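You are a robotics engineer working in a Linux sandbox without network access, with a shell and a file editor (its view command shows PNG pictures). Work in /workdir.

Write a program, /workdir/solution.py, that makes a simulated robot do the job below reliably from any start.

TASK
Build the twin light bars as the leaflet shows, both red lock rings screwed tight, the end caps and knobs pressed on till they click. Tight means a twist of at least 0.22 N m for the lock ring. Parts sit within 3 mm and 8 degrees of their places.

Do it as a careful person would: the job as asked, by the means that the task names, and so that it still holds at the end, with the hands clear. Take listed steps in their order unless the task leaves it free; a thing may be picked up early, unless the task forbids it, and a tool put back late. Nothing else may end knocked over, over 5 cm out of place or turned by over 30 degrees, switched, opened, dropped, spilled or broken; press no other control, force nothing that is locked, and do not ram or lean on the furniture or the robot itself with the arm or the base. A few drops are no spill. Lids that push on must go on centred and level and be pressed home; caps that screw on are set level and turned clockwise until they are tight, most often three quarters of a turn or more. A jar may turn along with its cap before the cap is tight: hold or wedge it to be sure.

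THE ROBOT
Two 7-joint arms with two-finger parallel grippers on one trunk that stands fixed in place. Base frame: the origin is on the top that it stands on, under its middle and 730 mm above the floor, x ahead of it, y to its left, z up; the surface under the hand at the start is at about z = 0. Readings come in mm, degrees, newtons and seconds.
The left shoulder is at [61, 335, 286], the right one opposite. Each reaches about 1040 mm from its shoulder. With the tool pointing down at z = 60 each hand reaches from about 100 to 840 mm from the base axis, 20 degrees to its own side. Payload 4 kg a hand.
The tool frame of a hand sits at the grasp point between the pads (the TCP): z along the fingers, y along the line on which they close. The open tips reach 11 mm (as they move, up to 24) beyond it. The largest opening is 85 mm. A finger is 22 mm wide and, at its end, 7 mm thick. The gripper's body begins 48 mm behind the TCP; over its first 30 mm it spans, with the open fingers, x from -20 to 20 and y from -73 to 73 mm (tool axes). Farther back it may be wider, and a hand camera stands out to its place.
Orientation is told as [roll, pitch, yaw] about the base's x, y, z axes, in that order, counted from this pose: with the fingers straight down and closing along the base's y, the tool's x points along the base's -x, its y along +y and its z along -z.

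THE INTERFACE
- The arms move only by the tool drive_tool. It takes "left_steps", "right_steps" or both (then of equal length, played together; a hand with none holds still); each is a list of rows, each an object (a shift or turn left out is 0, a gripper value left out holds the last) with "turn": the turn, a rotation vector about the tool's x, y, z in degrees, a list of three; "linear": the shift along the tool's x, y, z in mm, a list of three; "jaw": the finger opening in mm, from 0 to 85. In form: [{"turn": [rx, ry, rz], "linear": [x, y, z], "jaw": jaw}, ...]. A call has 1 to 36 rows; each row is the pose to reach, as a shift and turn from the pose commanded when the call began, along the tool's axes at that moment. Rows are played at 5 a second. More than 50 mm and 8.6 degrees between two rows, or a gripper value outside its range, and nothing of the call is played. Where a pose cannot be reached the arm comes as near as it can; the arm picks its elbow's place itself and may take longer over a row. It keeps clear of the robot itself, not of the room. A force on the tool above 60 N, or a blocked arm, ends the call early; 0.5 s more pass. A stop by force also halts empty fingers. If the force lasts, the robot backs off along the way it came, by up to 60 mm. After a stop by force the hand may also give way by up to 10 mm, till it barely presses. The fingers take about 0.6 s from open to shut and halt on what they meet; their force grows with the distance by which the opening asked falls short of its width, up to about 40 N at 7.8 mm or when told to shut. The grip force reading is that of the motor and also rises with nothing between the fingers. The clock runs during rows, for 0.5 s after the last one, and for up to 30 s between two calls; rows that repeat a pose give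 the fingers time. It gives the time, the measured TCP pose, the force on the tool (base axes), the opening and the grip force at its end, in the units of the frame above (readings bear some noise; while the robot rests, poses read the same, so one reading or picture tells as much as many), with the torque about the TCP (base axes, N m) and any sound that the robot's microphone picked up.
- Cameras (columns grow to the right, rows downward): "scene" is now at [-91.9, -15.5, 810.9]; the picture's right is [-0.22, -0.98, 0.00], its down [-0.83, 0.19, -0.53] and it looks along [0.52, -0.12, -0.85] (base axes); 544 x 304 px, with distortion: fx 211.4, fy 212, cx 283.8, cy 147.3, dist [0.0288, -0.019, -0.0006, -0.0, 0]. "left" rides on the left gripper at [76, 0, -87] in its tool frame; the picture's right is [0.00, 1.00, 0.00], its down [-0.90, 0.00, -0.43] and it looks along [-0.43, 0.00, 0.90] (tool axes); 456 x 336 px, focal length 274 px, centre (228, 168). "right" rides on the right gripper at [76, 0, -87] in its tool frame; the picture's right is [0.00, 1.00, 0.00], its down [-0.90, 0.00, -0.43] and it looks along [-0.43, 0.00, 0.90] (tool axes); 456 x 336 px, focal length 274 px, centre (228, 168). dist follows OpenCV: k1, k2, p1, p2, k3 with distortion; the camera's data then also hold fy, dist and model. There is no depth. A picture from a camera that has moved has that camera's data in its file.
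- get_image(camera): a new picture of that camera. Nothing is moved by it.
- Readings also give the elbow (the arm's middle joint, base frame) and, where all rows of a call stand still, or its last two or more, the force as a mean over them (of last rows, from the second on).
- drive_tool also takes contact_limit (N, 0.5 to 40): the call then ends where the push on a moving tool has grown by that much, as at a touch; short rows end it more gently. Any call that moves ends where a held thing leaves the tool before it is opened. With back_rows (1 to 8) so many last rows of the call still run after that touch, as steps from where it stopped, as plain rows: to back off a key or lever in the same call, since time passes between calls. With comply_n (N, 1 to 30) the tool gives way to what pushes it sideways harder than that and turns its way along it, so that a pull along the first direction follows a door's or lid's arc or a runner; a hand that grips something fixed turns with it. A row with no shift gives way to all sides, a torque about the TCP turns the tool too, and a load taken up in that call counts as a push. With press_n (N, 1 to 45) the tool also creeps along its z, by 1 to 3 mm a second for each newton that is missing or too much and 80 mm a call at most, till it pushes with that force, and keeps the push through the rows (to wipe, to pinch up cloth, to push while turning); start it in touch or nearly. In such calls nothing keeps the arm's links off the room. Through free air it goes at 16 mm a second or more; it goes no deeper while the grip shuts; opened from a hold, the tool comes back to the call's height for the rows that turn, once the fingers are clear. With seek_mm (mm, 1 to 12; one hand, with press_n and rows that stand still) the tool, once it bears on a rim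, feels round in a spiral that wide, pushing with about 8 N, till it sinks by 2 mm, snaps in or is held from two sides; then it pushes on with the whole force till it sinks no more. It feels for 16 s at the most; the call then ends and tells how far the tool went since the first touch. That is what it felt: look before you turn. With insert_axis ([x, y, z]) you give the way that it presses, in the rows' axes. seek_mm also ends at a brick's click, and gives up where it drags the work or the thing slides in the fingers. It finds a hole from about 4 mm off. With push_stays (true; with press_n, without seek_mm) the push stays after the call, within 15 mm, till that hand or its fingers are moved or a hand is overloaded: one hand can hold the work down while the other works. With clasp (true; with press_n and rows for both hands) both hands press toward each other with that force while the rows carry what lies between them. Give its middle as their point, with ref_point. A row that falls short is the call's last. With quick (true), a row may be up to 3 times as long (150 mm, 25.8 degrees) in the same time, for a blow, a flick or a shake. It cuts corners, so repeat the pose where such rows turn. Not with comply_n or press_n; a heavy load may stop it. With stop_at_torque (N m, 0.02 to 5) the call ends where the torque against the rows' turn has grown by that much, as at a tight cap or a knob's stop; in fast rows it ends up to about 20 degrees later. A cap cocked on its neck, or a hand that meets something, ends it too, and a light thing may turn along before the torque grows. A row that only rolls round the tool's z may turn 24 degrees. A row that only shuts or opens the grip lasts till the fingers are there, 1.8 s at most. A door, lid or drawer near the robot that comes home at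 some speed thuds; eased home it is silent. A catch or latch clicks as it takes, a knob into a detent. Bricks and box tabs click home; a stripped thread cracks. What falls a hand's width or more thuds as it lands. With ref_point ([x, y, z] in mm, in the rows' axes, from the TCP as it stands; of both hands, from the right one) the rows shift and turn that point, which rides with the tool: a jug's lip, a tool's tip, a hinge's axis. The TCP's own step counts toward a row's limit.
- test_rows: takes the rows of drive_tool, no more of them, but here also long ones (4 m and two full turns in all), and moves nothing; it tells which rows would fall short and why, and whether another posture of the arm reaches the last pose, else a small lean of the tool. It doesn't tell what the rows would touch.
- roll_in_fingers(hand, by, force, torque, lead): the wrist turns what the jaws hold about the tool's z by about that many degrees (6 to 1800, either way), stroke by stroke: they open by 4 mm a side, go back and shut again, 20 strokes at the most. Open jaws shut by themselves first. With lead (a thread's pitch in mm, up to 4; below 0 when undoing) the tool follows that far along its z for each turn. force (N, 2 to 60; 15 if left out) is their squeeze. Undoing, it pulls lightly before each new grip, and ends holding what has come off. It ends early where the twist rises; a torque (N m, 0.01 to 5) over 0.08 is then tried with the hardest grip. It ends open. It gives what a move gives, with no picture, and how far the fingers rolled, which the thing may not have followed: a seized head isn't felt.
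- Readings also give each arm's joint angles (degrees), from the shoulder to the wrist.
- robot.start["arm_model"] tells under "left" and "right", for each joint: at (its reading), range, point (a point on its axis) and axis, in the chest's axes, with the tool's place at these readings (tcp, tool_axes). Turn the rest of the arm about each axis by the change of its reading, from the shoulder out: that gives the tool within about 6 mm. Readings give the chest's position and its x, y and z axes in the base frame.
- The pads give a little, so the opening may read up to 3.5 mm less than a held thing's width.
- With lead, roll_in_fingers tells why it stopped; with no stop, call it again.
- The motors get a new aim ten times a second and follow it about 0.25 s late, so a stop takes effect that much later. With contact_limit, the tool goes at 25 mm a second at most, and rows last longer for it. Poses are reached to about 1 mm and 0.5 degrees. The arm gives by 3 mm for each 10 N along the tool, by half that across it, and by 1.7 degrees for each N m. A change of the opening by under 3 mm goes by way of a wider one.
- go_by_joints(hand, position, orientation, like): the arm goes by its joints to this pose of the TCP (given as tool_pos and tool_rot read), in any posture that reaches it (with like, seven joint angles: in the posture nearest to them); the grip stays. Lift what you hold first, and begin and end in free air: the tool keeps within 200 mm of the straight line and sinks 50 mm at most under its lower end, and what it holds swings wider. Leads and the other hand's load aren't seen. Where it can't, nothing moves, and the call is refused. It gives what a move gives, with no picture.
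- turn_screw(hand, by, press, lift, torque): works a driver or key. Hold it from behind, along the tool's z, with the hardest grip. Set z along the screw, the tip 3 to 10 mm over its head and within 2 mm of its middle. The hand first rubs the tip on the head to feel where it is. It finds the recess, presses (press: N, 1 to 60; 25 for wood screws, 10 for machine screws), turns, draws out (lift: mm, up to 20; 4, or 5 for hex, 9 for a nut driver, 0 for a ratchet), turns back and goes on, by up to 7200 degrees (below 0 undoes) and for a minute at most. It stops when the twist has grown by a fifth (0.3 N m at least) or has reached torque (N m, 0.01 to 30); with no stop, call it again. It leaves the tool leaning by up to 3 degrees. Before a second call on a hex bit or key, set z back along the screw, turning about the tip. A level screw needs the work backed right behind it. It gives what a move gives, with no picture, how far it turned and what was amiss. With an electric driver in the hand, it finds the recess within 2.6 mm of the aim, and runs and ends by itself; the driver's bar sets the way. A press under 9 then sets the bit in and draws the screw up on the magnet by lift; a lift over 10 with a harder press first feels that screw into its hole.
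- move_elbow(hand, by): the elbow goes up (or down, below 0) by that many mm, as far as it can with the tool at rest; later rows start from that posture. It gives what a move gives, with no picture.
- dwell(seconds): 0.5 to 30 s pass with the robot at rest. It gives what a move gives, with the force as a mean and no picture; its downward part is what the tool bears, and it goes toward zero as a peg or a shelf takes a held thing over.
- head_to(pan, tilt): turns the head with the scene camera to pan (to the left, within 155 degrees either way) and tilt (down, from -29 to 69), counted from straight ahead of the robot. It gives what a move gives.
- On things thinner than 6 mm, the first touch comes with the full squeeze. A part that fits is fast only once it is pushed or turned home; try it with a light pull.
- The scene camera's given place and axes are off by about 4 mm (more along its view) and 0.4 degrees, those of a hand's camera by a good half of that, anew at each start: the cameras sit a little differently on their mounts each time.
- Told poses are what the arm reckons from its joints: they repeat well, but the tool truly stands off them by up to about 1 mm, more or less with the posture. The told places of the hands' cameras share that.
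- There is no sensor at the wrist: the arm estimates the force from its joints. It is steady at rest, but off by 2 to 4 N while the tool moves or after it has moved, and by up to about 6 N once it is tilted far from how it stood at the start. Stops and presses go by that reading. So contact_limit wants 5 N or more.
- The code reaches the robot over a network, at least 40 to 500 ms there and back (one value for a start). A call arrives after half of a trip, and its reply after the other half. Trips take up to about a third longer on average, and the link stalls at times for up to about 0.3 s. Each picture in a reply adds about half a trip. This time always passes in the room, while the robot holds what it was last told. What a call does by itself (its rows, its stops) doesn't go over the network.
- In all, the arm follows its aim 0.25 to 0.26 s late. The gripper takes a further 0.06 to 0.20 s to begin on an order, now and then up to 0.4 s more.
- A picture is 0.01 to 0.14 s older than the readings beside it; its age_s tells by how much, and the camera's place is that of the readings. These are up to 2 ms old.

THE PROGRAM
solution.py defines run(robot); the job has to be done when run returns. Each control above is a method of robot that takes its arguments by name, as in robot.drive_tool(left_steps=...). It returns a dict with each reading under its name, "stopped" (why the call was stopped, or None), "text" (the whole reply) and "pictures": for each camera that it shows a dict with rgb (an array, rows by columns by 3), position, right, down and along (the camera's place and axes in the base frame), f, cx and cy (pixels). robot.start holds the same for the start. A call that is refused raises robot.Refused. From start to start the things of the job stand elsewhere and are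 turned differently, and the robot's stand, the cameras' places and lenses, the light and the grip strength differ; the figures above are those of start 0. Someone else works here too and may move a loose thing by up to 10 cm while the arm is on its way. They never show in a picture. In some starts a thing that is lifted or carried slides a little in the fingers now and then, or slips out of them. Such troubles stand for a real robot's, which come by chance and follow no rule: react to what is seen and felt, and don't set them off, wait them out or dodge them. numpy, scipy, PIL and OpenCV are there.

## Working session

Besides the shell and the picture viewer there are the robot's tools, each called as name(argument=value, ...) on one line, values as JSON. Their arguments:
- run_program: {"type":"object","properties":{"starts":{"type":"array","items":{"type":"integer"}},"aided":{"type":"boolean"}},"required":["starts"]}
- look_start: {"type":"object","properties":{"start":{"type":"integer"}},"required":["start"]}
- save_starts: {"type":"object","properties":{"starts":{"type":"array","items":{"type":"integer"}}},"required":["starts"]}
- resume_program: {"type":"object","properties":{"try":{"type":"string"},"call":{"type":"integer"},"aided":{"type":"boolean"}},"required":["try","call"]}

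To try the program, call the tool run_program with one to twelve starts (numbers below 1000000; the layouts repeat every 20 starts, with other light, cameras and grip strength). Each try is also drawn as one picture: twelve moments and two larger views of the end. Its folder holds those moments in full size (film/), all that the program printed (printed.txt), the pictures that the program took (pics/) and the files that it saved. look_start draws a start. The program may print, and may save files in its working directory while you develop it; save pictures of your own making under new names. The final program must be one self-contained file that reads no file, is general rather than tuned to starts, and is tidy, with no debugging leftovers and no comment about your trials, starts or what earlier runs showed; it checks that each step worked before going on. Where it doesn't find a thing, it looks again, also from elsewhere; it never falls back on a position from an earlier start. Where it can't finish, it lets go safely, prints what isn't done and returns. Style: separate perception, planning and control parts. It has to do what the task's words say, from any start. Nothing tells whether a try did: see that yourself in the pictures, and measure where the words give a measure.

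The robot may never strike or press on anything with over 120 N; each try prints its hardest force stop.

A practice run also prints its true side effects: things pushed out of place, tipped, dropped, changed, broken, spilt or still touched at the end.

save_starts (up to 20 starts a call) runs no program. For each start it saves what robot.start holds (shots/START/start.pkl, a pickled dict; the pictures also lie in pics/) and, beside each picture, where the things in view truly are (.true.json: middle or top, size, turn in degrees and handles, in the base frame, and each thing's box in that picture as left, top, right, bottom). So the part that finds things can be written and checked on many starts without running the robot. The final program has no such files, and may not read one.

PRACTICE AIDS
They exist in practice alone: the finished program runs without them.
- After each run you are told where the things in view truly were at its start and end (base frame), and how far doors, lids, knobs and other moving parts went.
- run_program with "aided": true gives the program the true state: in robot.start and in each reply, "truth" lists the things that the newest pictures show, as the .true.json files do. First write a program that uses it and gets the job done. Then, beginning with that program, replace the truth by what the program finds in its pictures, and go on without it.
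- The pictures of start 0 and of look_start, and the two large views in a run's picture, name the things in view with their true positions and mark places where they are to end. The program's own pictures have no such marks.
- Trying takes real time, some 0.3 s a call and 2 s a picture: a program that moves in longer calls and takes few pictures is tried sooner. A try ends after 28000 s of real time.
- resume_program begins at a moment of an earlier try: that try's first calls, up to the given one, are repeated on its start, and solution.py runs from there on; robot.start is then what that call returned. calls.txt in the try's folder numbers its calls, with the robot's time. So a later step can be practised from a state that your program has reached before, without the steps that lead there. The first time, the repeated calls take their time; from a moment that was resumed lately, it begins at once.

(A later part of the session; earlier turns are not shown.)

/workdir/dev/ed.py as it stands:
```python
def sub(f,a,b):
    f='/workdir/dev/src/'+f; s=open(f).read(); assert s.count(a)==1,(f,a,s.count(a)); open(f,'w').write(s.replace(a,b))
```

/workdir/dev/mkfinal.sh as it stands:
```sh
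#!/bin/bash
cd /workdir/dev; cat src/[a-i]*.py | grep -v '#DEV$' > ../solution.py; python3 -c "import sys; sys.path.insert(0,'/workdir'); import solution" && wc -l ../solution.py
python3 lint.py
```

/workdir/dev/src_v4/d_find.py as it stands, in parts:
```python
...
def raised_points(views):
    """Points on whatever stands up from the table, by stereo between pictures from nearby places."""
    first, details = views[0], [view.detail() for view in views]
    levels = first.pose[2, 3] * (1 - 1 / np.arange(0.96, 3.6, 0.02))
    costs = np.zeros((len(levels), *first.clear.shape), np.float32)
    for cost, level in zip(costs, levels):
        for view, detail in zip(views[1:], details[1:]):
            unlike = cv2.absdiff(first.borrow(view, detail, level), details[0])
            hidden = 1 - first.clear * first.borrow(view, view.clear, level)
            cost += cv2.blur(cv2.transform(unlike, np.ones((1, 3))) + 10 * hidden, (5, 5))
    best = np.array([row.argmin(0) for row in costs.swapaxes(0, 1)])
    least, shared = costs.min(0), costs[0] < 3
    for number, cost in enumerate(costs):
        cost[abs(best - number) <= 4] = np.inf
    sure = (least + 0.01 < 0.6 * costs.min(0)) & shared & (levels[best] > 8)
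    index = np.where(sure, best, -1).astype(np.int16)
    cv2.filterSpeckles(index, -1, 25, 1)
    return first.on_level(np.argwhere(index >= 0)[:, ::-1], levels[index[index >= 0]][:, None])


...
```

```bash
cd /workdir/dev; cat src/c_fit.py
```

```text
# =============================================================================
# Perception
# =============================================================================

# Each colour's bounds, as logarithms, in brightness, brightness over the surroundings, red over green, green over blue.
COLOURS = {
    "red": ((-3, -3, 0.55, 0.1), (1, 3, 1.4, 0.6)),
    "yellow": ((-3, -3, 0.1, 0.5), (1, 3, 0.32, 1.3)),
    "brass": ((-1.3, -3, 0.03, 0.18), (1, 3, 0.3, 0.9)),
    "blue": ((-3, -3, -0.8, -0.9), (1, 3, -0.25, -0.33)),
    "sky": ((-3, -3, -0.25, -0.3), (1, 3, -0.06, -0.06)),
    "dark": ((-4, -3, -0.1, -0.12), (-0.42, 0.3, 0.1, 0.1)),
    "black": ((-4, -3, -0.1, -0.12), (-0.42, -0.1, 0.1, 0.1)),
    "white": ((-0.5, 0.06, -0.06, -0.06), (2, 3, 0.06, 0.08)),
    "pale": ((-0.55, -3, -0.08, -0.1), (2, 3, 0.1, 0.22)),
}
COLOUR_BLUR = (0.2, 0.08, 0.05, 0.08)
FAINT_EDGE, PLAIN_EDGE = 0.02, 0.12
LEAST_SUPPORT = 0.35
OVEREXPOSED = 170  # the brightness of a picture from which on the parts' colours wash out


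def sample(image, pixels):
    """Bilinear values of an image at an array of (column, row) places."""
    shape = pixels.shape[:-1] + image.shape[2:]
    if pixels.size == 0:
        return np.zeros(shape)
    grid = pixels.reshape(len(pixels), -1, 2).astype(np.float32)
    return cv2.remap(image, grid, None, cv2.INTER_LINEAR, borderMode=cv2.BORDER_CONSTANT).reshape(shape)


class View:
    """A hand camera's picture, with the poses of the camera and the tool."""

    def __init__(self, picture, mount, opening):
        self.rgb = np.ascontiguousarray(picture["rgb"], np.uint8)
        self.focal = picture["f"]
        self.centre = np.array([picture["cx"], picture["cy"]]) - 0.5
        told = np.eye(4)
        told[:3] = np.transpose([picture[key] for key in ("right", "down", "along", "position")])
        self.tool = told @ inverse(CAMERA_MOUNT)
        self.pose = self.tool @ mount
        self.clear = np.zeros(self.rgb.shape[:2], np.float32)
        self.clear[3:-3, 3:-3] = 1
        self.clear[self.silhouette(carry(self.tool, finger_hulls(opening)), 2)] = 0
        self.cache = {}

    def brightness(self):
        return np.float32(np.percentile(self.rgb[::3, ::3], 70))

    def tone(self, gamma):
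        return (self.rgb / self.brightness()) ** gamma

    def detail(self):
        """The picture without its broad shades."""
        tone = self.tone(0.5)
        return cv2.GaussianBlur(tone, (0, 0), 0.9) - cv2.GaussianBlur(tone, (0, 0), 3)

    def slopes(self):
        """How the colour changes along the rows and along the columns."""
        if "slopes" not in self.cache:
            tone = cv2.transform(cv2.GaussianBlur(self.tone(0.7), (0, 0), 0.7), 2 * np.eye(3) - 1 / 3)
            self.cache["slopes"] = [cv2.Scharr(tone, -1, dx, 1 - dx) / 32 for dx in (1, 0)]
        return self.cache["slopes"]

    def tints(self):
        """The picture in the terms of COLOURS, with the table taken as grey."""
        grey = cv2.transform(self.rgb, np.full((1, 3), 1 / 3))
        low, high = np.percentile(grey[::3, ::3], (55, 90))
        table = np.float32(np.median(self.rgb[(grey >= low) & (grey <= high)], axis=0))
        red, green, blue = cv2.split(np.log(cv2.GaussianBlur(self.rgb / table, (0, 0), 0.7) + 0.05))
        around = cv2.medianBlur(grey, 2 * int(28 * self.focal / max(self.pose[2, 3], 80)) + 1)
        bright = (red + green + blue) / 3
        glint = 0.15 * ((self.rgb[..., 0] > 245) & (green - blue > 0.15))  # the red that is cut off on shiny brass
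        return bright, bright - np.log(around / table.mean() + 0.05), red + glint - green, green - blue

    def paint(self, colour):
        """How well each pixel shows a colour, from 0 to 255."""
        if colour not in self.cache:
            tints = self.tints()
            for name, bounds in COLOURS.items():
                within = [np.minimum(tint - low, high - tint) / blur
                          for tint, low, high, blur in zip(tints, *bounds, COLOUR_BLUR)]
                self.cache[name] = np.uint8(255 * np.clip(np.min(within, axis=0) + 0.5, 0, 1))
        return self.cache[colour]

    def likeness(self, colour, pixels):
        """How well these pixels show a colour (0 to 1), and whether they show anything."""
        shown = sample(self.clear, pixels)
        return np.array([sample(self.paint(colour), pixels) * shown / 255, shown])

    def pixels(self, in_camera):
        return self.centre + self.focal * in_camera[..., :2] / np.maximum(in_camera[..., 2:], 5)

    def project(self, points):
        return self.pixels(carry(inverse(self.pose), points))

    def on_level(self, pixels, z):
        """Where the rays through these pixels meet the level z."""
        flat = (np.asarray(pixels, float) - self.centre) / self.focal
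        rays = flat @ self.pose[:3, :2].T + self.pose[:3, 2]
        return self.pose[:3, 3] + rays * (z - self.pose[2, 3]) / np.minimum(rays[..., 2:], -1e-3)

    def borrow(self, other, image, z):
        """An image of another view as this view would see it if everything lay at the level z."""
        size = self.clear.shape[::-1]
        frame = np.float32(list(product((0, size[0]), (0, size[1]))))
        warp = cv2.getPerspectiveTransform(np.float32(other.project(self.on_level(frame, z))), frame)
        return cv2.warpPerspective(image, warp, size)

    def silhouette(self, hulls, margin):
        mask = np.zeros(self.rgb.shape[:2], np.uint8)
        for corners in hulls:
            outline = cv2.convexHull(np.round(self.project(corners) * 8).astype(np.int32))
            cv2.fillConvexPoly(mask, outline, 1, shift=3)
        return cv2.dilate(mask, np.ones((2 * margin + 1,) * 2, np.uint8)) > 0

    def without(self, hulls, margin=2):
        """This view, with what these bodies hide left out."""
        view = copy(self)
        view.clear = self.clear * ~self.silhouette(hulls, margin)
        return view

    def changed_since(self, earlier):
        """This view, with colours only where it differs from an earlier one from the same place."""
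        now, then = self.detail(), self.borrow(earlier, earlier.detail(), DECK)
        unlike, busy = (cv2.blur(np.abs(image).sum(2), (5, 5)) for image in (now - then, then))
        changed = cv2.dilate(np.uint8(unlike > 0.05 + 0.6 * busy), np.ones((11, 11), np.uint8))
        view = copy(self)
        view.cache = {colour: self.paint(colour) * changed for colour in COLOURS}
        return view

    def contrast(self, pixels, normals):
        """How fast the colour changes along the normals."""
        return length(sum(sample(slope, pixels) * normals[..., i, None] for i, slope in enumerate(self.slopes())))

    def outline(self, shape, in_camera):
        """A shape's visible edge points, with their pixels and their normals in the picture."""
        points, tangents = shape.visible_edges(inverse(in_camera)[:3, 3])
        pixels = self.pixels(carry(in_camera, points))
        along = self.pixels(carry(in_camera, points + 0.1 * tangents)) - pixels
        return points, pixels, along[:, ::-1] * [1, -1] / (length(along)[:, None] + 1e-9)

    def match(self, shape, in_camera, reach):
        """Pairs a shape's edge points with the picture's edges within so many pixels."""
        points, pixels, normals = self.outline(shape, in_camera)
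        shown = sample(self.clear, pixels) > 0.99
        steps = np.arange(-reach - 0.5, reach + 0.6, 0.5)
        profile = self.contrast(pixels[:, None] + steps[:, None] * normals[:, None], normals[:, None])
        profile = ndimage.gaussian_filter1d(profile, 0.8, axis=1, mode="nearest")
        before, middle, after = profile[:, :-2], profile[:, 1:-1], profile[:, 2:]
        peaks = middle * ((middle >= before) & (middle > after))
        appeal = np.sqrt(peaks) * np.exp(-0.5 * (steps[1:-1] / reach) ** 2)
        best = np.arange(len(points)), appeal.argmax(1)
        bend = np.maximum(2 * middle[best] - before[best] - after[best], 1e-6)
        offsets = steps[1:-1][best[1]] + 0.25 * np.clip((after[best] - before[best]) / bend, -1, 1)
        weights = np.clip((peaks[best] - FAINT_EDGE) / (PLAIN_EDGE - FAINT_EDGE), 0, 1)
        return points[shown], (pixels + offsets[:, None] * normals)[shown], normals[shown], weights[shown]


@dataclass
class Fit:
    """How a shape lies on the edges of some pictures."""
    values: np.ndarray = None
    support: float = 0.0  # the share of its edge points that the pictures bear out
    count: int = 0  # of its edge points in the pictures
    pose: np.ndarray = None
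    colour: float = 1.0  # how well the pictures show its colours there

    @property
    def score(self):
        return self.support * np.sqrt(self.colour)

    @property
    def evidence(self):
        """Grows with each edge that is borne out, and shrinks with each that is missing."""
        return (self.support - LEAST_SUPPORT) * self.count * np.sqrt(self.colour)


def fit_edges(views, shape, in_camera, spread, reaches=(4, 3, 2, 2, 1.5, 1.5)):
    """Finds the values for which in_camera(values, view) lays a shape on the pictures' edges.

    The values start at zero and are expected within their spread.
    """
    spread = np.asarray(spread, float)
    values = np.zeros(len(spread))
    for reach in reaches:
        pairs = [view.match(shape, in_camera(values, view), reach) for view in views]
        strength = np.concatenate([[]] + [pair[3] for pair in pairs])
        if len(strength) < 12:
            return Fit(values)

        def misses(trial):
            return np.concatenate([((view.pixels(carry(in_camera(trial, view), points)) - found) * normals).sum(1)
                                   for view, (points, found, normals, _) in zip(views, pairs)])

        miss = misses(values)
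        slope = np.transpose([(misses(values + step) - miss) / 0.01 for step in 0.01 * np.eye(len(values))])
        for _ in range(4):
            weight = strength / (1 + (miss / (0.35 * reach)) ** 2)
            stiffness = slope.T * weight @ slope + np.diag(spread ** -2)
            step = -np.linalg.solve(stiffness, slope.T * weight @ miss + values / spread ** 2)
            values, miss = values + step, miss + slope @ step
    return Fit(values, np.mean(np.sqrt(strength) * np.exp(-0.5 * (miss / 0.7) ** 2)), len(strength))


def fit_pose(views, shape, pose, spread, pivot=None, **options):
    """Refines a pose along and about those axes of a pivot frame (its own if none is given) that have a spread."""
    pivot = pose if pivot is None else pivot
    spread, in_pivot = np.asarray(spread, float), inverse(pivot) @ pose
    axes = np.eye(6)[spread > 0]

    def moved(values):
        change = values @ axes
        return pivot @ pose_of(change[:3], change[3:]) @ in_pivot

    fit = fit_edges(views, shape, lambda values, view: inverse(view.pose) @ moved(values), axes @ spread, **options)
    return replace(fit, pose=moved(fit.values))
```

```bash
cd /workdir/dev; cat mk.sh; cat src/z_dev.py; ./mk.sh
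```

```text
#!/bin/bash
cd /workdir/dev; cat src/*.py > ../solution.py; python3 -c "import sys; sys.path.insert(0,'/workdir'); import solution" && wc -l ../solution.py
python3 lint.py


import pickle, time
LOG=[]
import io
NOTES=io.StringIO()
np.set_printoptions(precision=1,suppress=True,linewidth=200)
import sys
TAGS=dict(look_around='survey',calibrate='calib',inspect='close',read_label='label',approach='above',pick='at',put_down='aside',line_up='hover',come_over='come',advance='seat',check_all='final')
def record(arm,reply,view):
    f=sys._getframe()
    while f and f.f_code.co_name not in TAGS: f=f.f_back
    tag=TAGS[f.f_code.co_name] if f else ''
    if tag=='hover' and 'place' in f.f_locals: tag='over'
    p=dict(reply['pictures'][arm.side]); p['rgb']=None
    view.number=len(LOG); view.fits=[]
    LOG.append(dict(tag=tag,side=arm.side,pic=p,mount=arm.mount,width=arm.opening,truth=reply.get('truth'),fits=view.fits))
def dump(): open('notes.txt','w').write(NOTES.getvalue()); pickle.dump(LOG,open('log.pkl','wb'))
def note(*a): print('   ',len(LOG)-1,*[('%.1f'%x if isinstance(x,float) and abs(x)>1 and x!=round(x,2) else ' '.join(map(str,x)) if isinstance(x,tuple) else x) for x in a],file=NOTES,flush=True)
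_run=run
def run(robot):
    try: _run(robot)
    finally: dump()
def BLIND(robot): return ''
1985 ../solution.py
unused: ['time']
long: [1970, 1978, 1980]
```

run_program(starts=[509,1036,1006,1029,1016,1019], aided=true)

```text
start 509: the program ran to its end; ended at 1505 s after 691 calls; force stops 0; side effects: none; picture: runs/045_start509/film.png
truly, at the start (base frame, mm): light bar plinth middle [295.0, 40.0, 24.0], turned -90.0 degrees; foot adapter middle [237.0, 210.0, 13.0], turned 37.0 degrees; light stick middle [423.0, 91.0, 54.0], turned -27.0 degrees; diffuser tube middle [160.0, 20.0, 39.0], turned 154.0 degrees; light stick middle [201.0, 157.0, 54.0], turned -57.0 degrees; diffuser tube middle [225.0, 334.0, 39.0], turned 58.0 degrees; foot adapter middle [131.0, -121.0, 13.0], turned -174.0 degrees; light stick middle [416.0, 10.0, 54.0], turned -17.0 degrees; diffuser tube middle [378.0, -231.0, 39.0], turned 40.0 degrees; light stick middle [372.0, 61.0, 54.0], turned 178.0 degrees; diffuser tube middle [432.0, -291.0, 39.0], turned -32.0 degrees; battery pack middle [292.0, -177.0, 15.0], turned 46.0 degrees; lock ring middle [295.0, 248.0, 8.0], turned -91.0 degrees; end cap middle [409.0, 157.0, 10.0], turned -79.0 degrees; blue knob middle [183.0, 73.0, 8.0], turned 81.0 degrees; lock ring middle [179.0, -295.0, 8.0], turned 7.0 degrees
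truly, at the end (base frame, mm): light bar plinth middle [295.0, 40.0, 24.0], turned -90.0 degrees; light stick middle [295.0, 135.0, 108.0], turned 1.0 degrees; diffuser tube middle [296.0, 135.0, 109.0], turned 142.0 degrees; light stick middle [295.0, 135.0, 204.0], turned 0.0 degrees; diffuser tube middle [295.0, -55.0, 205.0], turned -64.0 degrees; light stick middle [295.0, -55.0, 204.0], turned -90.0 degrees; diffuser tube middle [295.0, -56.0, 109.0], turned 18.0 degrees; light stick middle [295.0, -55.0, 108.0], turned 90.0 degrees; diffuser tube middle [296.0, 135.0, 205.0], turned 18.0 degrees; battery pack middle [313.0, 40.0, 27.0], turned -90.0 degrees; lock ring middle [295.0, -55.0, 39.0], turned -119.0 degrees; end cap middle [295.0, -55.0, 256.0], turned -109.0 degrees; blue knob middle [270.0, 68.0, 37.0], turned -159.0 degrees; lock ring middle [295.0, 135.0, 39.0], turned -9.0 degrees; end cap middle [295.0, 135.0, 256.0], turned -132.0 degrees; white knob middle [270.0, 12.0, 37.0], turned -94.0 degrees
Setback: the battery pack has slid in the fingers.
Setback: the lock ring slipped out of the fingers.
Setback: the lock ring slipped out of the fingers.
Setback: the light stick has slid in the fingers.
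The twin light bars are built.

start 1036: the program ran to its end; ended at 890 s after 427 calls; force stops 0; side effects: none; picture: runs/045_start1036/film.png
truly, at the start (base frame, mm): light bar plinth middle [345.0, -110.0, 24.0], turned -90.0 degrees; foot adapter middle [253.0, -16.0, 13.0], turned -114.0 degrees; light stick middle [228.0, -228.0, 54.0], turned 69.0 degrees; diffuser tube middle [147.0, 68.0, 39.0], turned 168.0 degrees; light stick middle [391.0, 87.0, 54.0], turned -164.0 degrees; diffuser tube middle [234.0, 99.0, 39.0], turned 167.0 degrees; light stick middle [179.0, -411.0, 54.0], turned -76.0 degrees; diffuser tube middle [301.0, -329.0, 39.0], turned -69.0 degrees; light stick middle [443.0, -267.0, 54.0], turned -125.0 degrees; diffuser tube middle [358.0, -410.0, 39.0], turned 166.0 degrees; battery pack middle [434.0, -114.0, 15.0], turned 106.0 degrees; lock ring middle [151.0, 186.0, 8.0], turned -50.0 degrees; end cap middle [308.0, 66.0, 10.0], turned -99.0 degrees; blue knob middle [183.0, -215.0, 8.0], turned -96.0 degrees; lock ring middle [451.0, -383.0, 8.0], turned -29.0 degrees; end cap middle [537.0, -332.0, 10.0], turned 40.0 degrees
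truly, at the end (base frame, mm): light bar plinth middle [345.0, -110.0, 24.0], turned -90.0 degrees; light stick middle [344.0, -14.0, 204.0], turned 90.0 degrees; diffuser tube middle [344.0, -14.0, 205.0], turned 133.0 degrees; light stick middle [344.0, -14.0, 108.0], turned -180.0 degrees; diffuser tube middle [344.0, -14.0, 109.0], turned 147.0 degrees; light stick middle [345.0, -204.0, 204.0], turned 1.0 degrees; diffuser tube middle [344.0, -204.0, 205.0], turned -48.0 degrees; diffuser tube middle [345.0, -204.0, 109.0], turned -154.0 degrees; battery pack middle [361.0, -110.0, 27.0], turned 90.0 degrees; lock ring middle [345.0, -15.0, 39.0], turned -96.0 degrees; end cap middle [344.0, -14.0, 256.0], turned -108.0 degrees; blue knob middle [320.0, -82.0, 37.0], turned -66.0 degrees; lock ring middle [345.0, -205.0, 39.0], turned -13.0 degrees; end cap middle [345.0, -204.0, 256.0], turned 140.0 degrees; white knob middle [320.0, -138.0, 37.0], turned 2.0 degrees; side grip middle [490.0, 400.0, 45.0], turned -90.0 degrees
The twin light bars are built.

start 1006: the program ran to its end; ended at 1023 s after 460 calls; force stops 0; side effects: none; picture: runs/045_start1006/film.png
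truly, at the start (base frame, mm): light bar plinth middle [263.0, -36.0, 24.0], turned -79.0 degrees; foot adapter middle [369.0, -72.0, 13.0], turned 27.0 degrees; light stick middle [243.0, 177.0, 54.0], turned -65.0 degrees; diffuser tube middle [435.0, 264.0, 39.0], turned 75.0 degrees; light stick middle [215.0, 278.0, 54.0], turned -143.0 degrees; diffuser tube middle [148.0, 46.0, 39.0], turned 81.0 degrees; foot adapter middle [442.0, -250.0, 13.0], turned 76.0 degrees; light stick middle [391.0, 37.0, 54.0], turned 69.0 degrees; diffuser tube middle [385.0, -166.0, 39.0], turned -25.0 degrees; light stick middle [135.0, -113.0, 54.0], turned 89.0 degrees; diffuser tube middle [252.0, -362.0, 39.0], turned 120.0 degrees; battery pack middle [43.0, -213.0, 15.0], turned 96.0 degrees; lock ring middle [112.0, 192.0, 8.0], turned 161.0 degrees; end cap middle [418.0, 129.0, 10.0], turned 160.0 degrees; blue knob middle [448.0, 24.0, 8.0], turned 89.0 degrees; lock ring middle [154.0, -175.0, 8.0], turned 86.0 degrees
truly, at the end (base frame, mm): light bar plinth middle [263.0, -36.0, 24.0], turned -79.0 degrees; light stick middle [244.0, 57.0, 204.0], turned 11.0 degrees; diffuser tube middle [245.0, 56.0, 205.0], turned 27.0 degrees; diffuser tube middle [245.0, 57.0, 109.0], turned 62.0 degrees; light stick middle [245.0, 57.0, 108.0], turned 12.0 degrees; diffuser tube middle [282.0, -128.0, 109.0], turned -34.0 degrees; diffuser tube middle [282.0, -128.0, 205.0], turned 143.0 degrees; battery pack middle [279.0, -32.0, 27.0], turned -79.0 degrees; lock ring middle [244.0, 58.0, 39.0], turned 155.0 degrees; end cap middle [244.0, 57.0, 256.0], turned 171.0 degrees; blue knob middle [233.0, -13.0, 37.0], turned -120.0 degrees; lock ring middle [282.0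, -129.0, 39.0], turned -146.0 degrees; end cap middle [282.0, -128.0, 256.0], turned -156.0 degrees; white knob middle [244.0, -68.0, 37.0], turned -154.0 degrees; side grip middle [440.0, 500.0, 45.0], turned -90.0 degrees; side grip middle [440.0, 438.0, 45.0], turned -90.0 degrees
The twin light bars are built.

start 1029: the program ran to its end; ended at 1092 s after 480 calls; force stops 0; side effects: none; picture: runs/045_start1029/film.png
truly, at the start (base frame, mm): light bar plinth middle [295.0, 40.0, 24.0], turned -90.0 degrees; foot adapter middle [237.0, 210.0, 13.0], turned 37.0 degrees; light stick middle [423.0, 91.0, 54.0], turned -27.0 degrees; diffuser tube middle [160.0, 20.0, 39.0], turned 154.0 degrees; light stick middle [201.0, 157.0, 54.0], turned -57.0 degrees; diffuser tube middle [225.0, 334.0, 39.0], turned 58.0 degrees; foot adapter middle [131.0, -121.0, 13.0], turned -174.0 degrees; light stick middle [416.0, 10.0, 54.0], turned -17.0 degrees; diffuser tube middle [378.0, -231.0, 39.0], turned 40.0 degrees; light stick middle [372.0, 61.0, 54.0], turned 178.0 degrees; diffuser tube middle [432.0, -291.0, 39.0], turned -32.0 degrees; battery pack middle [292.0, -177.0, 15.0], turned 46.0 degrees; lock ring middle [295.0, 248.0, 8.0], turned -91.0 degrees; end cap middle [409.0, 157.0, 10.0], turned -79.0 degrees; blue knob middle [183.0, 73.0, 8.0], turned 81.0 degrees; lock ring middle [179.0, -295.0, 8.0], turned 7.0 degrees
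truly, at the end (base frame, mm): light bar plinth middle [295.0, 40.0, 24.0], turned -90.0 degrees; light stick middle [295.0, -55.0, 204.0], turned -90.0 degrees; diffuser tube middle [296.0, 135.0, 109.0], turned 153.0 degrees; light stick middle [296.0, 135.0, 204.0], turned 0.0 degrees; diffuser tube middle [295.0, -56.0, 205.0], turned -72.0 degrees; light stick middle [295.0, -55.0, 108.0], turned 0.0 degrees; diffuser tube middle [295.0, -55.0, 109.0], turned 70.0 degrees; light stick middle [296.0, 135.0, 108.0], turned 180.0 degrees; diffuser tube middle [296.0, 135.0, 205.0], turned 17.0 degrees; battery pack middle [312.0, 40.0, 27.0], turned -90.0 degrees; lock ring middle [295.0, 135.0, 39.0], turned -118.0 degrees; end cap middle [295.0, -55.0, 256.0], turned -110.0 degrees; blue knob middle [270.0, 68.0, 37.0], turned 30.0 degrees; lock ring middle [295.0, -55.0, 39.0], turned -38.0 degrees; end cap middle [296.0, 135.0, 256.0], turned -131.0 degrees; white knob middle [270.0, 12.0, 37.0], turned 167.0 degrees
Setback: the white knob is not where it was.
The twin light bars are built.

start 1016: the program ran to its end; ended at 962 s after 451 calls; force stops 0; side effects: none; picture: runs/045_start1016/film.png
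truly, at the start (base frame, mm): light bar plinth middle [345.0, -110.0, 24.0], turned -90.0 degrees; foot adapter middle [253.0, -16.0, 13.0], turned -114.0 degrees; light stick middle [228.0, -228.0, 54.0], turned 69.0 degrees; diffuser tube middle [147.0, 68.0, 39.0], turned 168.0 degrees; light stick middle [391.0, 87.0, 54.0], turned -164.0 degrees; diffuser tube middle [234.0, 99.0, 39.0], turned 167.0 degrees; light stick middle [179.0, -411.0, 54.0], turned -76.0 degrees; diffuser tube middle [301.0, -329.0, 39.0], turned -69.0 degrees; light stick middle [443.0, -267.0, 54.0], turned -125.0 degrees; diffuser tube middle [358.0, -410.0, 39.0], turned 166.0 degrees; battery pack middle [434.0, -114.0, 15.0], turned 106.0 degrees; lock ring middle [151.0, 186.0, 8.0], turned -50.0 degrees; end cap middle [308.0, 66.0, 10.0], turned -99.0 degrees; blue knob middle [183.0, -215.0, 8.0], turned -96.0 degrees; lock ring middle [451.0, -383.0, 8.0], turned -29.0 degrees; end cap middle [537.0, -332.0, 10.0], turned 40.0 degrees
truly, at the end (base frame, mm): light bar plinth middle [345.0, -110.0, 24.0], turned -90.0 degrees; light stick middle [345.0, -205.0, 204.0], turned 90.0 degrees; diffuser tube middle [345.0, -15.0, 205.0], turned 138.0 degrees; light stick middle [345.0, -15.0, 204.0], turned -180.0 degrees; diffuser tube middle [346.0, -14.0, 109.0], turned 148.0 degrees; light stick middle [346.0, -15.0, 108.0], turned -91.0 degrees; diffuser tube middle [345.0, -205.0, 205.0], turned -49.0 degrees; light stick middle [345.0, -205.0, 108.0], turned 180.0 degrees; diffuser tube middle [344.0, -205.0, 109.0], turned -154.0 degrees; battery pack middle [362.0, -110.0, 27.0], turned 90.0 degrees; lock ring middle [345.0, -15.0, 39.0], turned -97.0 degrees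; end cap middle [345.0, -15.0, 256.0], turned -109.0 degrees; blue knob middle [320.0, -82.0, 37.0], turned -75.0 degrees; lock ring middle [345.0, -205.0, 39.0], turned -14.0 degrees; end cap middle [345.0, -205.0, 256.0], turned 150.0 degrees; white knob middle [320.0, -138.0, 37.0], turned -8.0 degrees
The twin light bars are built.

start 1019: the program ran to its end; ended at 1273 s after 563 calls; force stops 0; side effects: none; picture: runs/045_start1019/film.png
truly, at the start (base frame, mm): light bar plinth middle [361.0, 4.0, 24.0], turned -90.0 degrees; foot adapter middle [225.0, 135.0, 13.0], turned 120.0 degrees; light stick middle [231.0, 271.0, 54.0], turned 33.0 degrees; diffuser tube middle [432.0, 231.0, 39.0], turned 144.0 degrees; light stick middle [250.0, 45.0, 54.0], turned -3.0 degrees; diffuser tube middle [301.0, 277.0, 39.0], turned 63.0 degrees; foot adapter middle [427.0, -213.0, 13.0], turned 108.0 degrees; light stick middle [419.0, -267.0, 54.0], turned -82.0 degrees; diffuser tube middle [326.0, -381.0, 39.0], turned -34.0 degrees; light stick middle [178.0, -358.0, 54.0], turned -10.0 degrees; diffuser tube middle [346.0, -168.0, 39.0], turned -65.0 degrees; battery pack middle [56.0, 172.0, 15.0], turned 101.0 degrees; lock ring middle [128.0, 38.0, 8.0], turned -51.0 degrees; end cap middle [466.0, -39.0, 10.0], turned 167.0 degrees; lock ring middle [219.0, -230.0, 8.0], turned -121.0 degrees; end cap middle [302.0, -295.0, 10.0], turned 53.0 degrees
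truly, at the end (base frame, mm): light bar plinth middle [361.0, 4.0, 24.0], turned -90.0 degrees; diffuser tube middle [362.0, 99.0, 109.0], turned 114.0 degrees; light stick middle [362.0, 99.0, 108.0], turned 90.0 degrees; diffuser tube middle [362.0, 99.0, 205.0], turned 35.0 degrees; light stick middle [361.0, -90.0, 108.0], turned -90.0 degrees; diffuser tube middle [361.0, -91.0, 205.0], turned 23.0 degrees; light stick middle [361.0, -90.0, 204.0], turned 90.0 degrees; diffuser tube middle [360.0, -90.0, 109.0], turned -56.0 degrees; battery pack middle [378.0, 4.0, 27.0], turned -91.0 degrees; lock ring middle [361.0, -91.0, 39.0], turned -93.0 degrees; end cap middle [362.0, 99.0, 256.0], turned 166.0 degrees; blue knob middle [336.0, 32.0, 37.0], turned -52.0 degrees; lock ring middle [362.0, 99.0, 39.0], turned -106.0 degrees; end cap middle [361.0, -90.0, 256.0], turned 75.0 degrees; side grip middle [490.0, 500.0, 45.0], turned -90.0 degrees; side grip middle [490.0, 438.0, 45.0], turned -90.0 degrees
Setback: the battery pack is not where it was.
Setback: the diffuser tube has slid in the fingers.
The twin light bars are built.
```

```bash
cd /workdir/dev; python3 - <<'P'
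from ed import sub
sub('d_find.py','''    sure = (least + 0.01 < 0.6 * costs.min(0)) & shared & (levels[best] > 8)
''','''    blank = len(views[1:]) * cv2.blur(np.abs(details[0]).sum(2), (5, 5))  # the cost of a match with no texture at all
    sure = (least + 0.01 < 0.6 * costs.min(0)) & (least < 0.7 * blank) & shared & (levels[best] > 8)
''')
P
grep -E "plan|SETBACK|reply|test|identify|grip " ../runs/045_start509/notes.txt | cut -c1-210 | head -80
```

```text
    49 plan light stick aside left 26.7 15.2 [376.2  60.5  70.9] [ 0. -0.  0.] 175 [ 397.  -146.    70.9] [ 0. -0.  0.] 120 ends at lean 0
    51 grip [-0.6  0.2  0.3] 15.2 [ 23.9  36.3 -23.7 110.2  22.7  38.1 -59.2]
    56 identify light stick [ 395.6 -144.    53.5] lean 0 0.69 0.77 overlap 0.0 0.61
    56 plan battery pack to seat right 5.1 36 [ 294.7 -174.7   42.6] [-7.1  7.   0. ] -134 [312.   43.4  54.9] [-10.  -0.   0.] -90 ends at lean 0
    58 grip [0.9 0.4 0.2] 35.9 [ -2.3  47.3 -55.3 125.4  52.   49.8 -44.1]
    60 SETBACK the battery pack has slid in the fingers
    65 identify battery pack [ 303.  -171.1   14.2] lean 0 0.75 0.97 overlap 0 0.74
    79 plan battery pack to seat left 6.3 36 [ 302.9 -174.3   42.6] [10.  -0.1  0. ] 89 [312.3  43.   54.9] [-10.   0.   0.] -90 ends at lean 0
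    81 grip [-0.4  0.  -0.4] 35.9 [ 44.1  67.3 -54.   67.5  51.9  79.1  -7.1]
    84 plan white knob to seat left 2.7 19.6 [370.5 228.   27. ] [ 0. -0.  0.] 160 [270.2  11.8  56. ] [ 0. -0.  0.] 20 ends at lean 0
    84 test left hand would fall short: row 21, 22, 23, 24, 25, 26, 27, 28, 29, 30, 31 (row 21: joint 6, 7 at its end (1 is at the shoulder); short by 5.0 mm and 43.0 degrees; another posture of the arm reaches
    86 grip [-0.2  0.1  0.1] 19.9 [ -1.4  37.  -26.3 128.   41.5  23.5 -39.4]
    88 reply stopped in row 11 (left hand): the force on the tool changed by as much as was asked; the comma ['snap'] [ 1.7 -0.7  0.7]
    89 plan blue knob to seat right 1.6 19.6 [183.5  73.2  27. ] [ 0. -0.  0.] -130 [270.2  67.9  56. ] [ 0. -0.  0.] -10 ends at lean 0
    91 grip [ 0.2  0.2 -0.1] 19.9 [ 44.5  48.7 -43.  110.1  49.8  41.9 -67.3]
    95 reply stopped in row 11 (right hand): the force on the tool changed by as much as was asked; the comm ['snap'] [-0.9 -1.3  1.7]
    96 plan foot adapter to seat right 1.7 20.8 [236.7 209.7  28.5] [ 0. -0.  0.] -81 [294.7 134.8  68.5] [ 0. -0.  0.] -120 ends at lean 0
    98 grip [ 0.2  0.7 -0.6] 20.7 [ 46.7  64.1 -52.2  77.8  52.3  63.1  -9.6]
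    101 plan foot adapter to seat left 1.9 20.8 [ 131.2 -120.7   28.5] [ 0. -0.  0.] 111 [294.8 -55.5  68.5] [ 0. -0.  0.] 105 ends at lean 0
    103 grip [-0.4  0.4 -0.1] 20.7 [ 54.6  50.6 -41.8 103.1  46.4  45.  -55. ]
    106 plan lock ring to seat right 1.8 37.6 [295.  248.3  25. ] [ 0. -0.  0.] -110 [294.6 134.8  56.2] [ 0. -0.  0.] -120 ends at lean 0
    108 grip [ 0.  -0.1  0.1] 37.1 [ 49.4  67.2 -45.8  62.3  45.8  67.2 -23. ]
    108 reply stopped in row 10 (right hand): the held thing left the tool; the commanded pose is now the mea [] [-1.1  1.2  0.8]
    108 SETBACK the lock ring slipped out of the fingers
    127 identify lock ring [457.8 192.   18.9] lean 90 0.81 0.83 overlap 0.0 0.74
    127 plan lock ring aside right 43.0 16.0 [454.5 192.1  35. ] [ 0.1  2.6 -0. ] -1 [ 302.5 -166.    34.7] [ 0. -0.  0.] -90 ends at lean 90
    129 grip [ 0.7  0.  -0.2] 16.0 [ 32.1  79.8 -74.3  49.8  69.5  85.   99.6]
    129 reply stopped in row 8 (right hand): the held thing left the tool; the commanded pose is now the meas [] [-0.4 -0.2  2.2]
    129 SETBACK the lock ring slipped out of the fingers
    148 identify lock ring [462.8 261.5   7.9] lean 1 0.79 0.97 overlap 0.0 0.78
    148 plan lock ring to seat left 3.8 37.6 [ 178.3 -295.1   25. ] [ 0. -0.  0.] 150 [295.6 134.6  56.2] [ 0. -0.  0.] 140 ends at lean 0
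    150 grip [-0.4  0.3  0.1] 37.4 [ 61.8  68.3 -45.9  59.1  46.2  68.6 -73.3]
    153 reply the twist at the wrist rose to the torque asked for [] [-1.2  0.5  1.5]
    154 plan lock ring to seat left 8.0 37.6 [462.8 261.5  25. ] [ 0. -0.  0.] -29 [295.3 -55.2  56.2] [ 0. -0.  0.] 110 ends at lean 0
    154 test left hand would fall short: row 7, 8, 9, 17, 18, 19, 20, 21 (row 7: joint 6, 7 at its end (1 is at the shoulder); short by 4.0 mm and 54.0 degrees; another posture of the arm reaches the last pose)
    156 grip [0.1 0.4 0.1] 37.8 [  12.    38.8    4.   113.8   -6.    27.6 -154.7]
    159 reply the twist at the wrist rose to the torque asked for [] [-1.1  0.3  0. ]
    160 plan light stick to seat left 1.7 15.2 [423.3  90.4  95. ] [ 0. -0.  0.] 160 [294.8 135.2 149. ] [ 0. -0.  0.] -180 ends at lean 0
    160 test left hand would fall short: row 17, 18, 19, 20, 21, 22, 23, 24 (row 17: joint 6, 7 at its end (1 is at the shoulder); short by 16.0 mm and 102.0 degrees; another posture of the arm reaches the last
    162 grip [-0.2 -0.   0.7] 15.2 [  4.5  40.9 -44.1 105.   36.7  49.3 -40.6]
    165 plan light stick to seat right 1.6 15.2 [ 395.6 -144.    95. ] [ 0. -0.  0.] -152 [295.9 -55.1 149. ] [ 0. -0.  0.] -180 ends at lean 0
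    167 grip [ 0.1 -0.4 -0.2] 15.2 [ -6.4  39.7 -52.3 114.2  43.1  47.9 -40.1]
    170 plan diffuser tube to seat right 2.0 27.6 [159.9  19.5  75. ] [ 0. -0.  0.] -110 [296.2 134.2 145. ] [ 0. -0.  0.] -120 ends at lean 0
    172 grip [0.5 0.1 0.2] 27.7 [ 35.7  43.2 -56.6 118.9  51.1  47.  -53.9]
    175 plan diffuser tube to seat right 2.2 27.6 [ 377.6 -232.    75. ] [ 0. -0.  0.] -160 [295.2 -55.5 145. ] [ 0. -0.  0.] 180 ends at lean 0
    177 grip [ 0.4 -0.6 -0. ] 27.7 [-16.8  35.8 -47.5 124.7  44.8  38.4 -42.4]
    180 plan light stick to seat right 1.8 15.2 [201.3 156.3  95. ] [ 0. -0.  0.] -148 [296.2 134.4 245. ] [ 0. -0.  0.] -90 ends at lean 0
    182 grip [ 0.6 -0.8 -0. ] 14.8 [ 46.2  50.2 -48.9  89.6  41.8  60.1 -74.2]
    185 plan light stick to seat right 2.4 15.2 [416.    9.8  95. ] [ 0. -0.  0.] -115 [294.5 -55.5 245. ] [ 0. -0.  0.] -90 ends at lean 0
    187 grip [-0.1 -0.1 -0.6] 15.2 [ 10.1  55.4 -62.2  92.8  53.1  65.7 -14.1]
    188 SETBACK the light stick has slid in the fingers
    193 identify light stick [ 330.1 -169.7   53.2] lean 0 0.64 0.78 overlap 0.0 0.56
    207 plan light stick to seat left 1.8 15.2 [ 330.1 -169.7   95. ] [ 0. -0.  0.] 117 [295.2 -55.6 245. ] [ 0. -0.  0.] 90 ends at lean 0
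    209 grip [-0.3 -0.2 -0. ] 15.2 [ 36.9  57.3 -51.7  75.9  45.3  67.8 -32.8]
    212 plan diffuser tube to seat right 3.5 27.6 [ 431.3 -292.2   75. ] [ 0. -0.  0.] -170 [295.  134.6 241. ] [ 0. -0.  0.] -120 ends at lean 0
    214 grip [-0.7 -0.5  0.1] 27.3 [-28.1  40.8 -50.2 117.2  46.8  44.4 -41.5]
    217 plan diffuser tube to seat right 8.6 27.6 [223.7 327.5  77.4] [19.7 -3.5  0. ] -100 [290.3 -50.4 243.4] [-15.4 -12.7   0. ] 130 ends at lean 0
    219 grip [-0.4  0.9 -0.3] 27.7 [ 49.9  62.8 -55.2  75.6  64.4  50.8 -35.5]
    222 plan end cap to seat right 2.1 27.6 [123.5  91.6  27. ] [ 0. -0.  0.] -100 [296.5 134.9 273. ] [ 0. -0.  0.] -120 ends at lean 0
    224 grip [ 0.1 -0.1 -0.1] 27.3 [ 46.9  55.1 -55.1 109.1  60.2  50.5 -54.1]
    226 reply stopped in row 16 (right hand): the force on the tool changed by as much as was asked; the comm ['snap'] [-0.7  0.4  1.2]
    227 plan end cap to seat left 2.3 27.6 [409.  157.5  27. ] [ 0. -0.  0.] 150 [294.4 -55.3 273. ] [ 0. -0.  0.] 119 ends at lean 0
    229 grip [ 0.   0.5 -0.2] 27.7 [ -6.4  49.3 -49.  116.4  57.7  42.6 -49.8]
    231 reply stopped in row 15 (left hand): the force on the tool changed by as much as was asked; the comma ['snap'] [-0.4  0.8  2.2]
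```

```bash
cd /workdir/runs; for r in 045_start1036 045_start1006 045_start1029 045_start1016 045_start1019; do echo == $r; grep -E "aside|SETBACK|test|short|unwind" $r/notes.txt | cut -c1-190; done
```

```text
== 045_start1036
== 045_start1006
    49 plan battery pack aside left 26.1 36 [  43.7 -208.7   29. ] [-14.9  -1.7   0. ] -84 [340.8 178.1  29. ] [ 7.5 13.  -0. ] 150 ends at lean 0
    49 test left hand would fall short: row 15, 16, 17, 18, 19, 20, 21, 22, 23 (row 15: the arm would meet the robot's body; short by 32.0 mm and 15.0 degrees; another posture of the arm rea
== 045_start1029
    55 SETBACK the white knob is not where it was
    74 test left hand would fall short: row 17, 18 (row 17: joint 6, 7 at its end (1 is at the shoulder); short by 4.0 mm and 39.0 degrees; another posture of the arm reaches the last pose)
    106 test left hand would fall short: row 14, 15, 16, 17, 18, 19, 20, 21 (row 14: joint 6, 7 at its end (1 is at the shoulder); short by 4.0 mm and 78.0 degrees; another posture of the ar
== 045_start1016
    70 plan light stick aside right 37.0 15.2 [ 182.5 -419.    68.8] [27.7 11.5 -0. ] 112 [226.5  -6.9  68.8] [26. 15. -0.] 120 ends at lean 0
== 045_start1019
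    50 SETBACK the battery pack is not where it was
    66 short [-54.5 253.8 108.5] [ 0. -0.  0.] -1.4033418597069752e-14 [ 62.6 207.9 229.8] [ 53.   39.1 -49.9  81.9  17.3  61.7 -95.8] ['right hand out of reach, approached as far as the arm
    68 plan battery pack aside right 33.3 56 [ -9.6 252.   25.1] [  0.2 -15.    0. ] 1 [241.8 -47.5  25.1] [ 0. 15. -0.] 180 ends at lean 0
    68 test right hand would fall short: row 13, 14, 15, 16, 17, 18, 19, 20, 21, 22, 23, 24, 25, 26, 27 (row 13: the arm would meet the other arm; short by 15.0 mm and 7.0 degrees; another p
    68 test right hand would fall short: row 19, 20, 21, 22, 23, 24, 25, 26, 27, 28 (row 19: the arm would meet the other arm; short by 30.0 mm and 14.0 degrees; another posture of the arm r
    68 plan battery pack aside right 34.4 56 [-12.  252.   29.9] [  0.4 -30.    0. ] -179 [243.  -52.1  29.9] [15. 26. -0.] -30 ends at lean 0
    145 SETBACK the diffuser tube has slid in the fingers
```

```bash
cd /workdir/dev; ./mkfinal.sh; grep -nE "DEV|BLIND|note\(|truth|open\(|pickle|\.fits|record\(" ../solution.py; cp -r src src_v5; cp ../solution.py solution_v5.py; md5sum ../solution.py
```

```text
1924 ../solution.py
unused: []
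long: []
2fba9dacd93a02cafcee3ff4135417a0  ../solution.py
```

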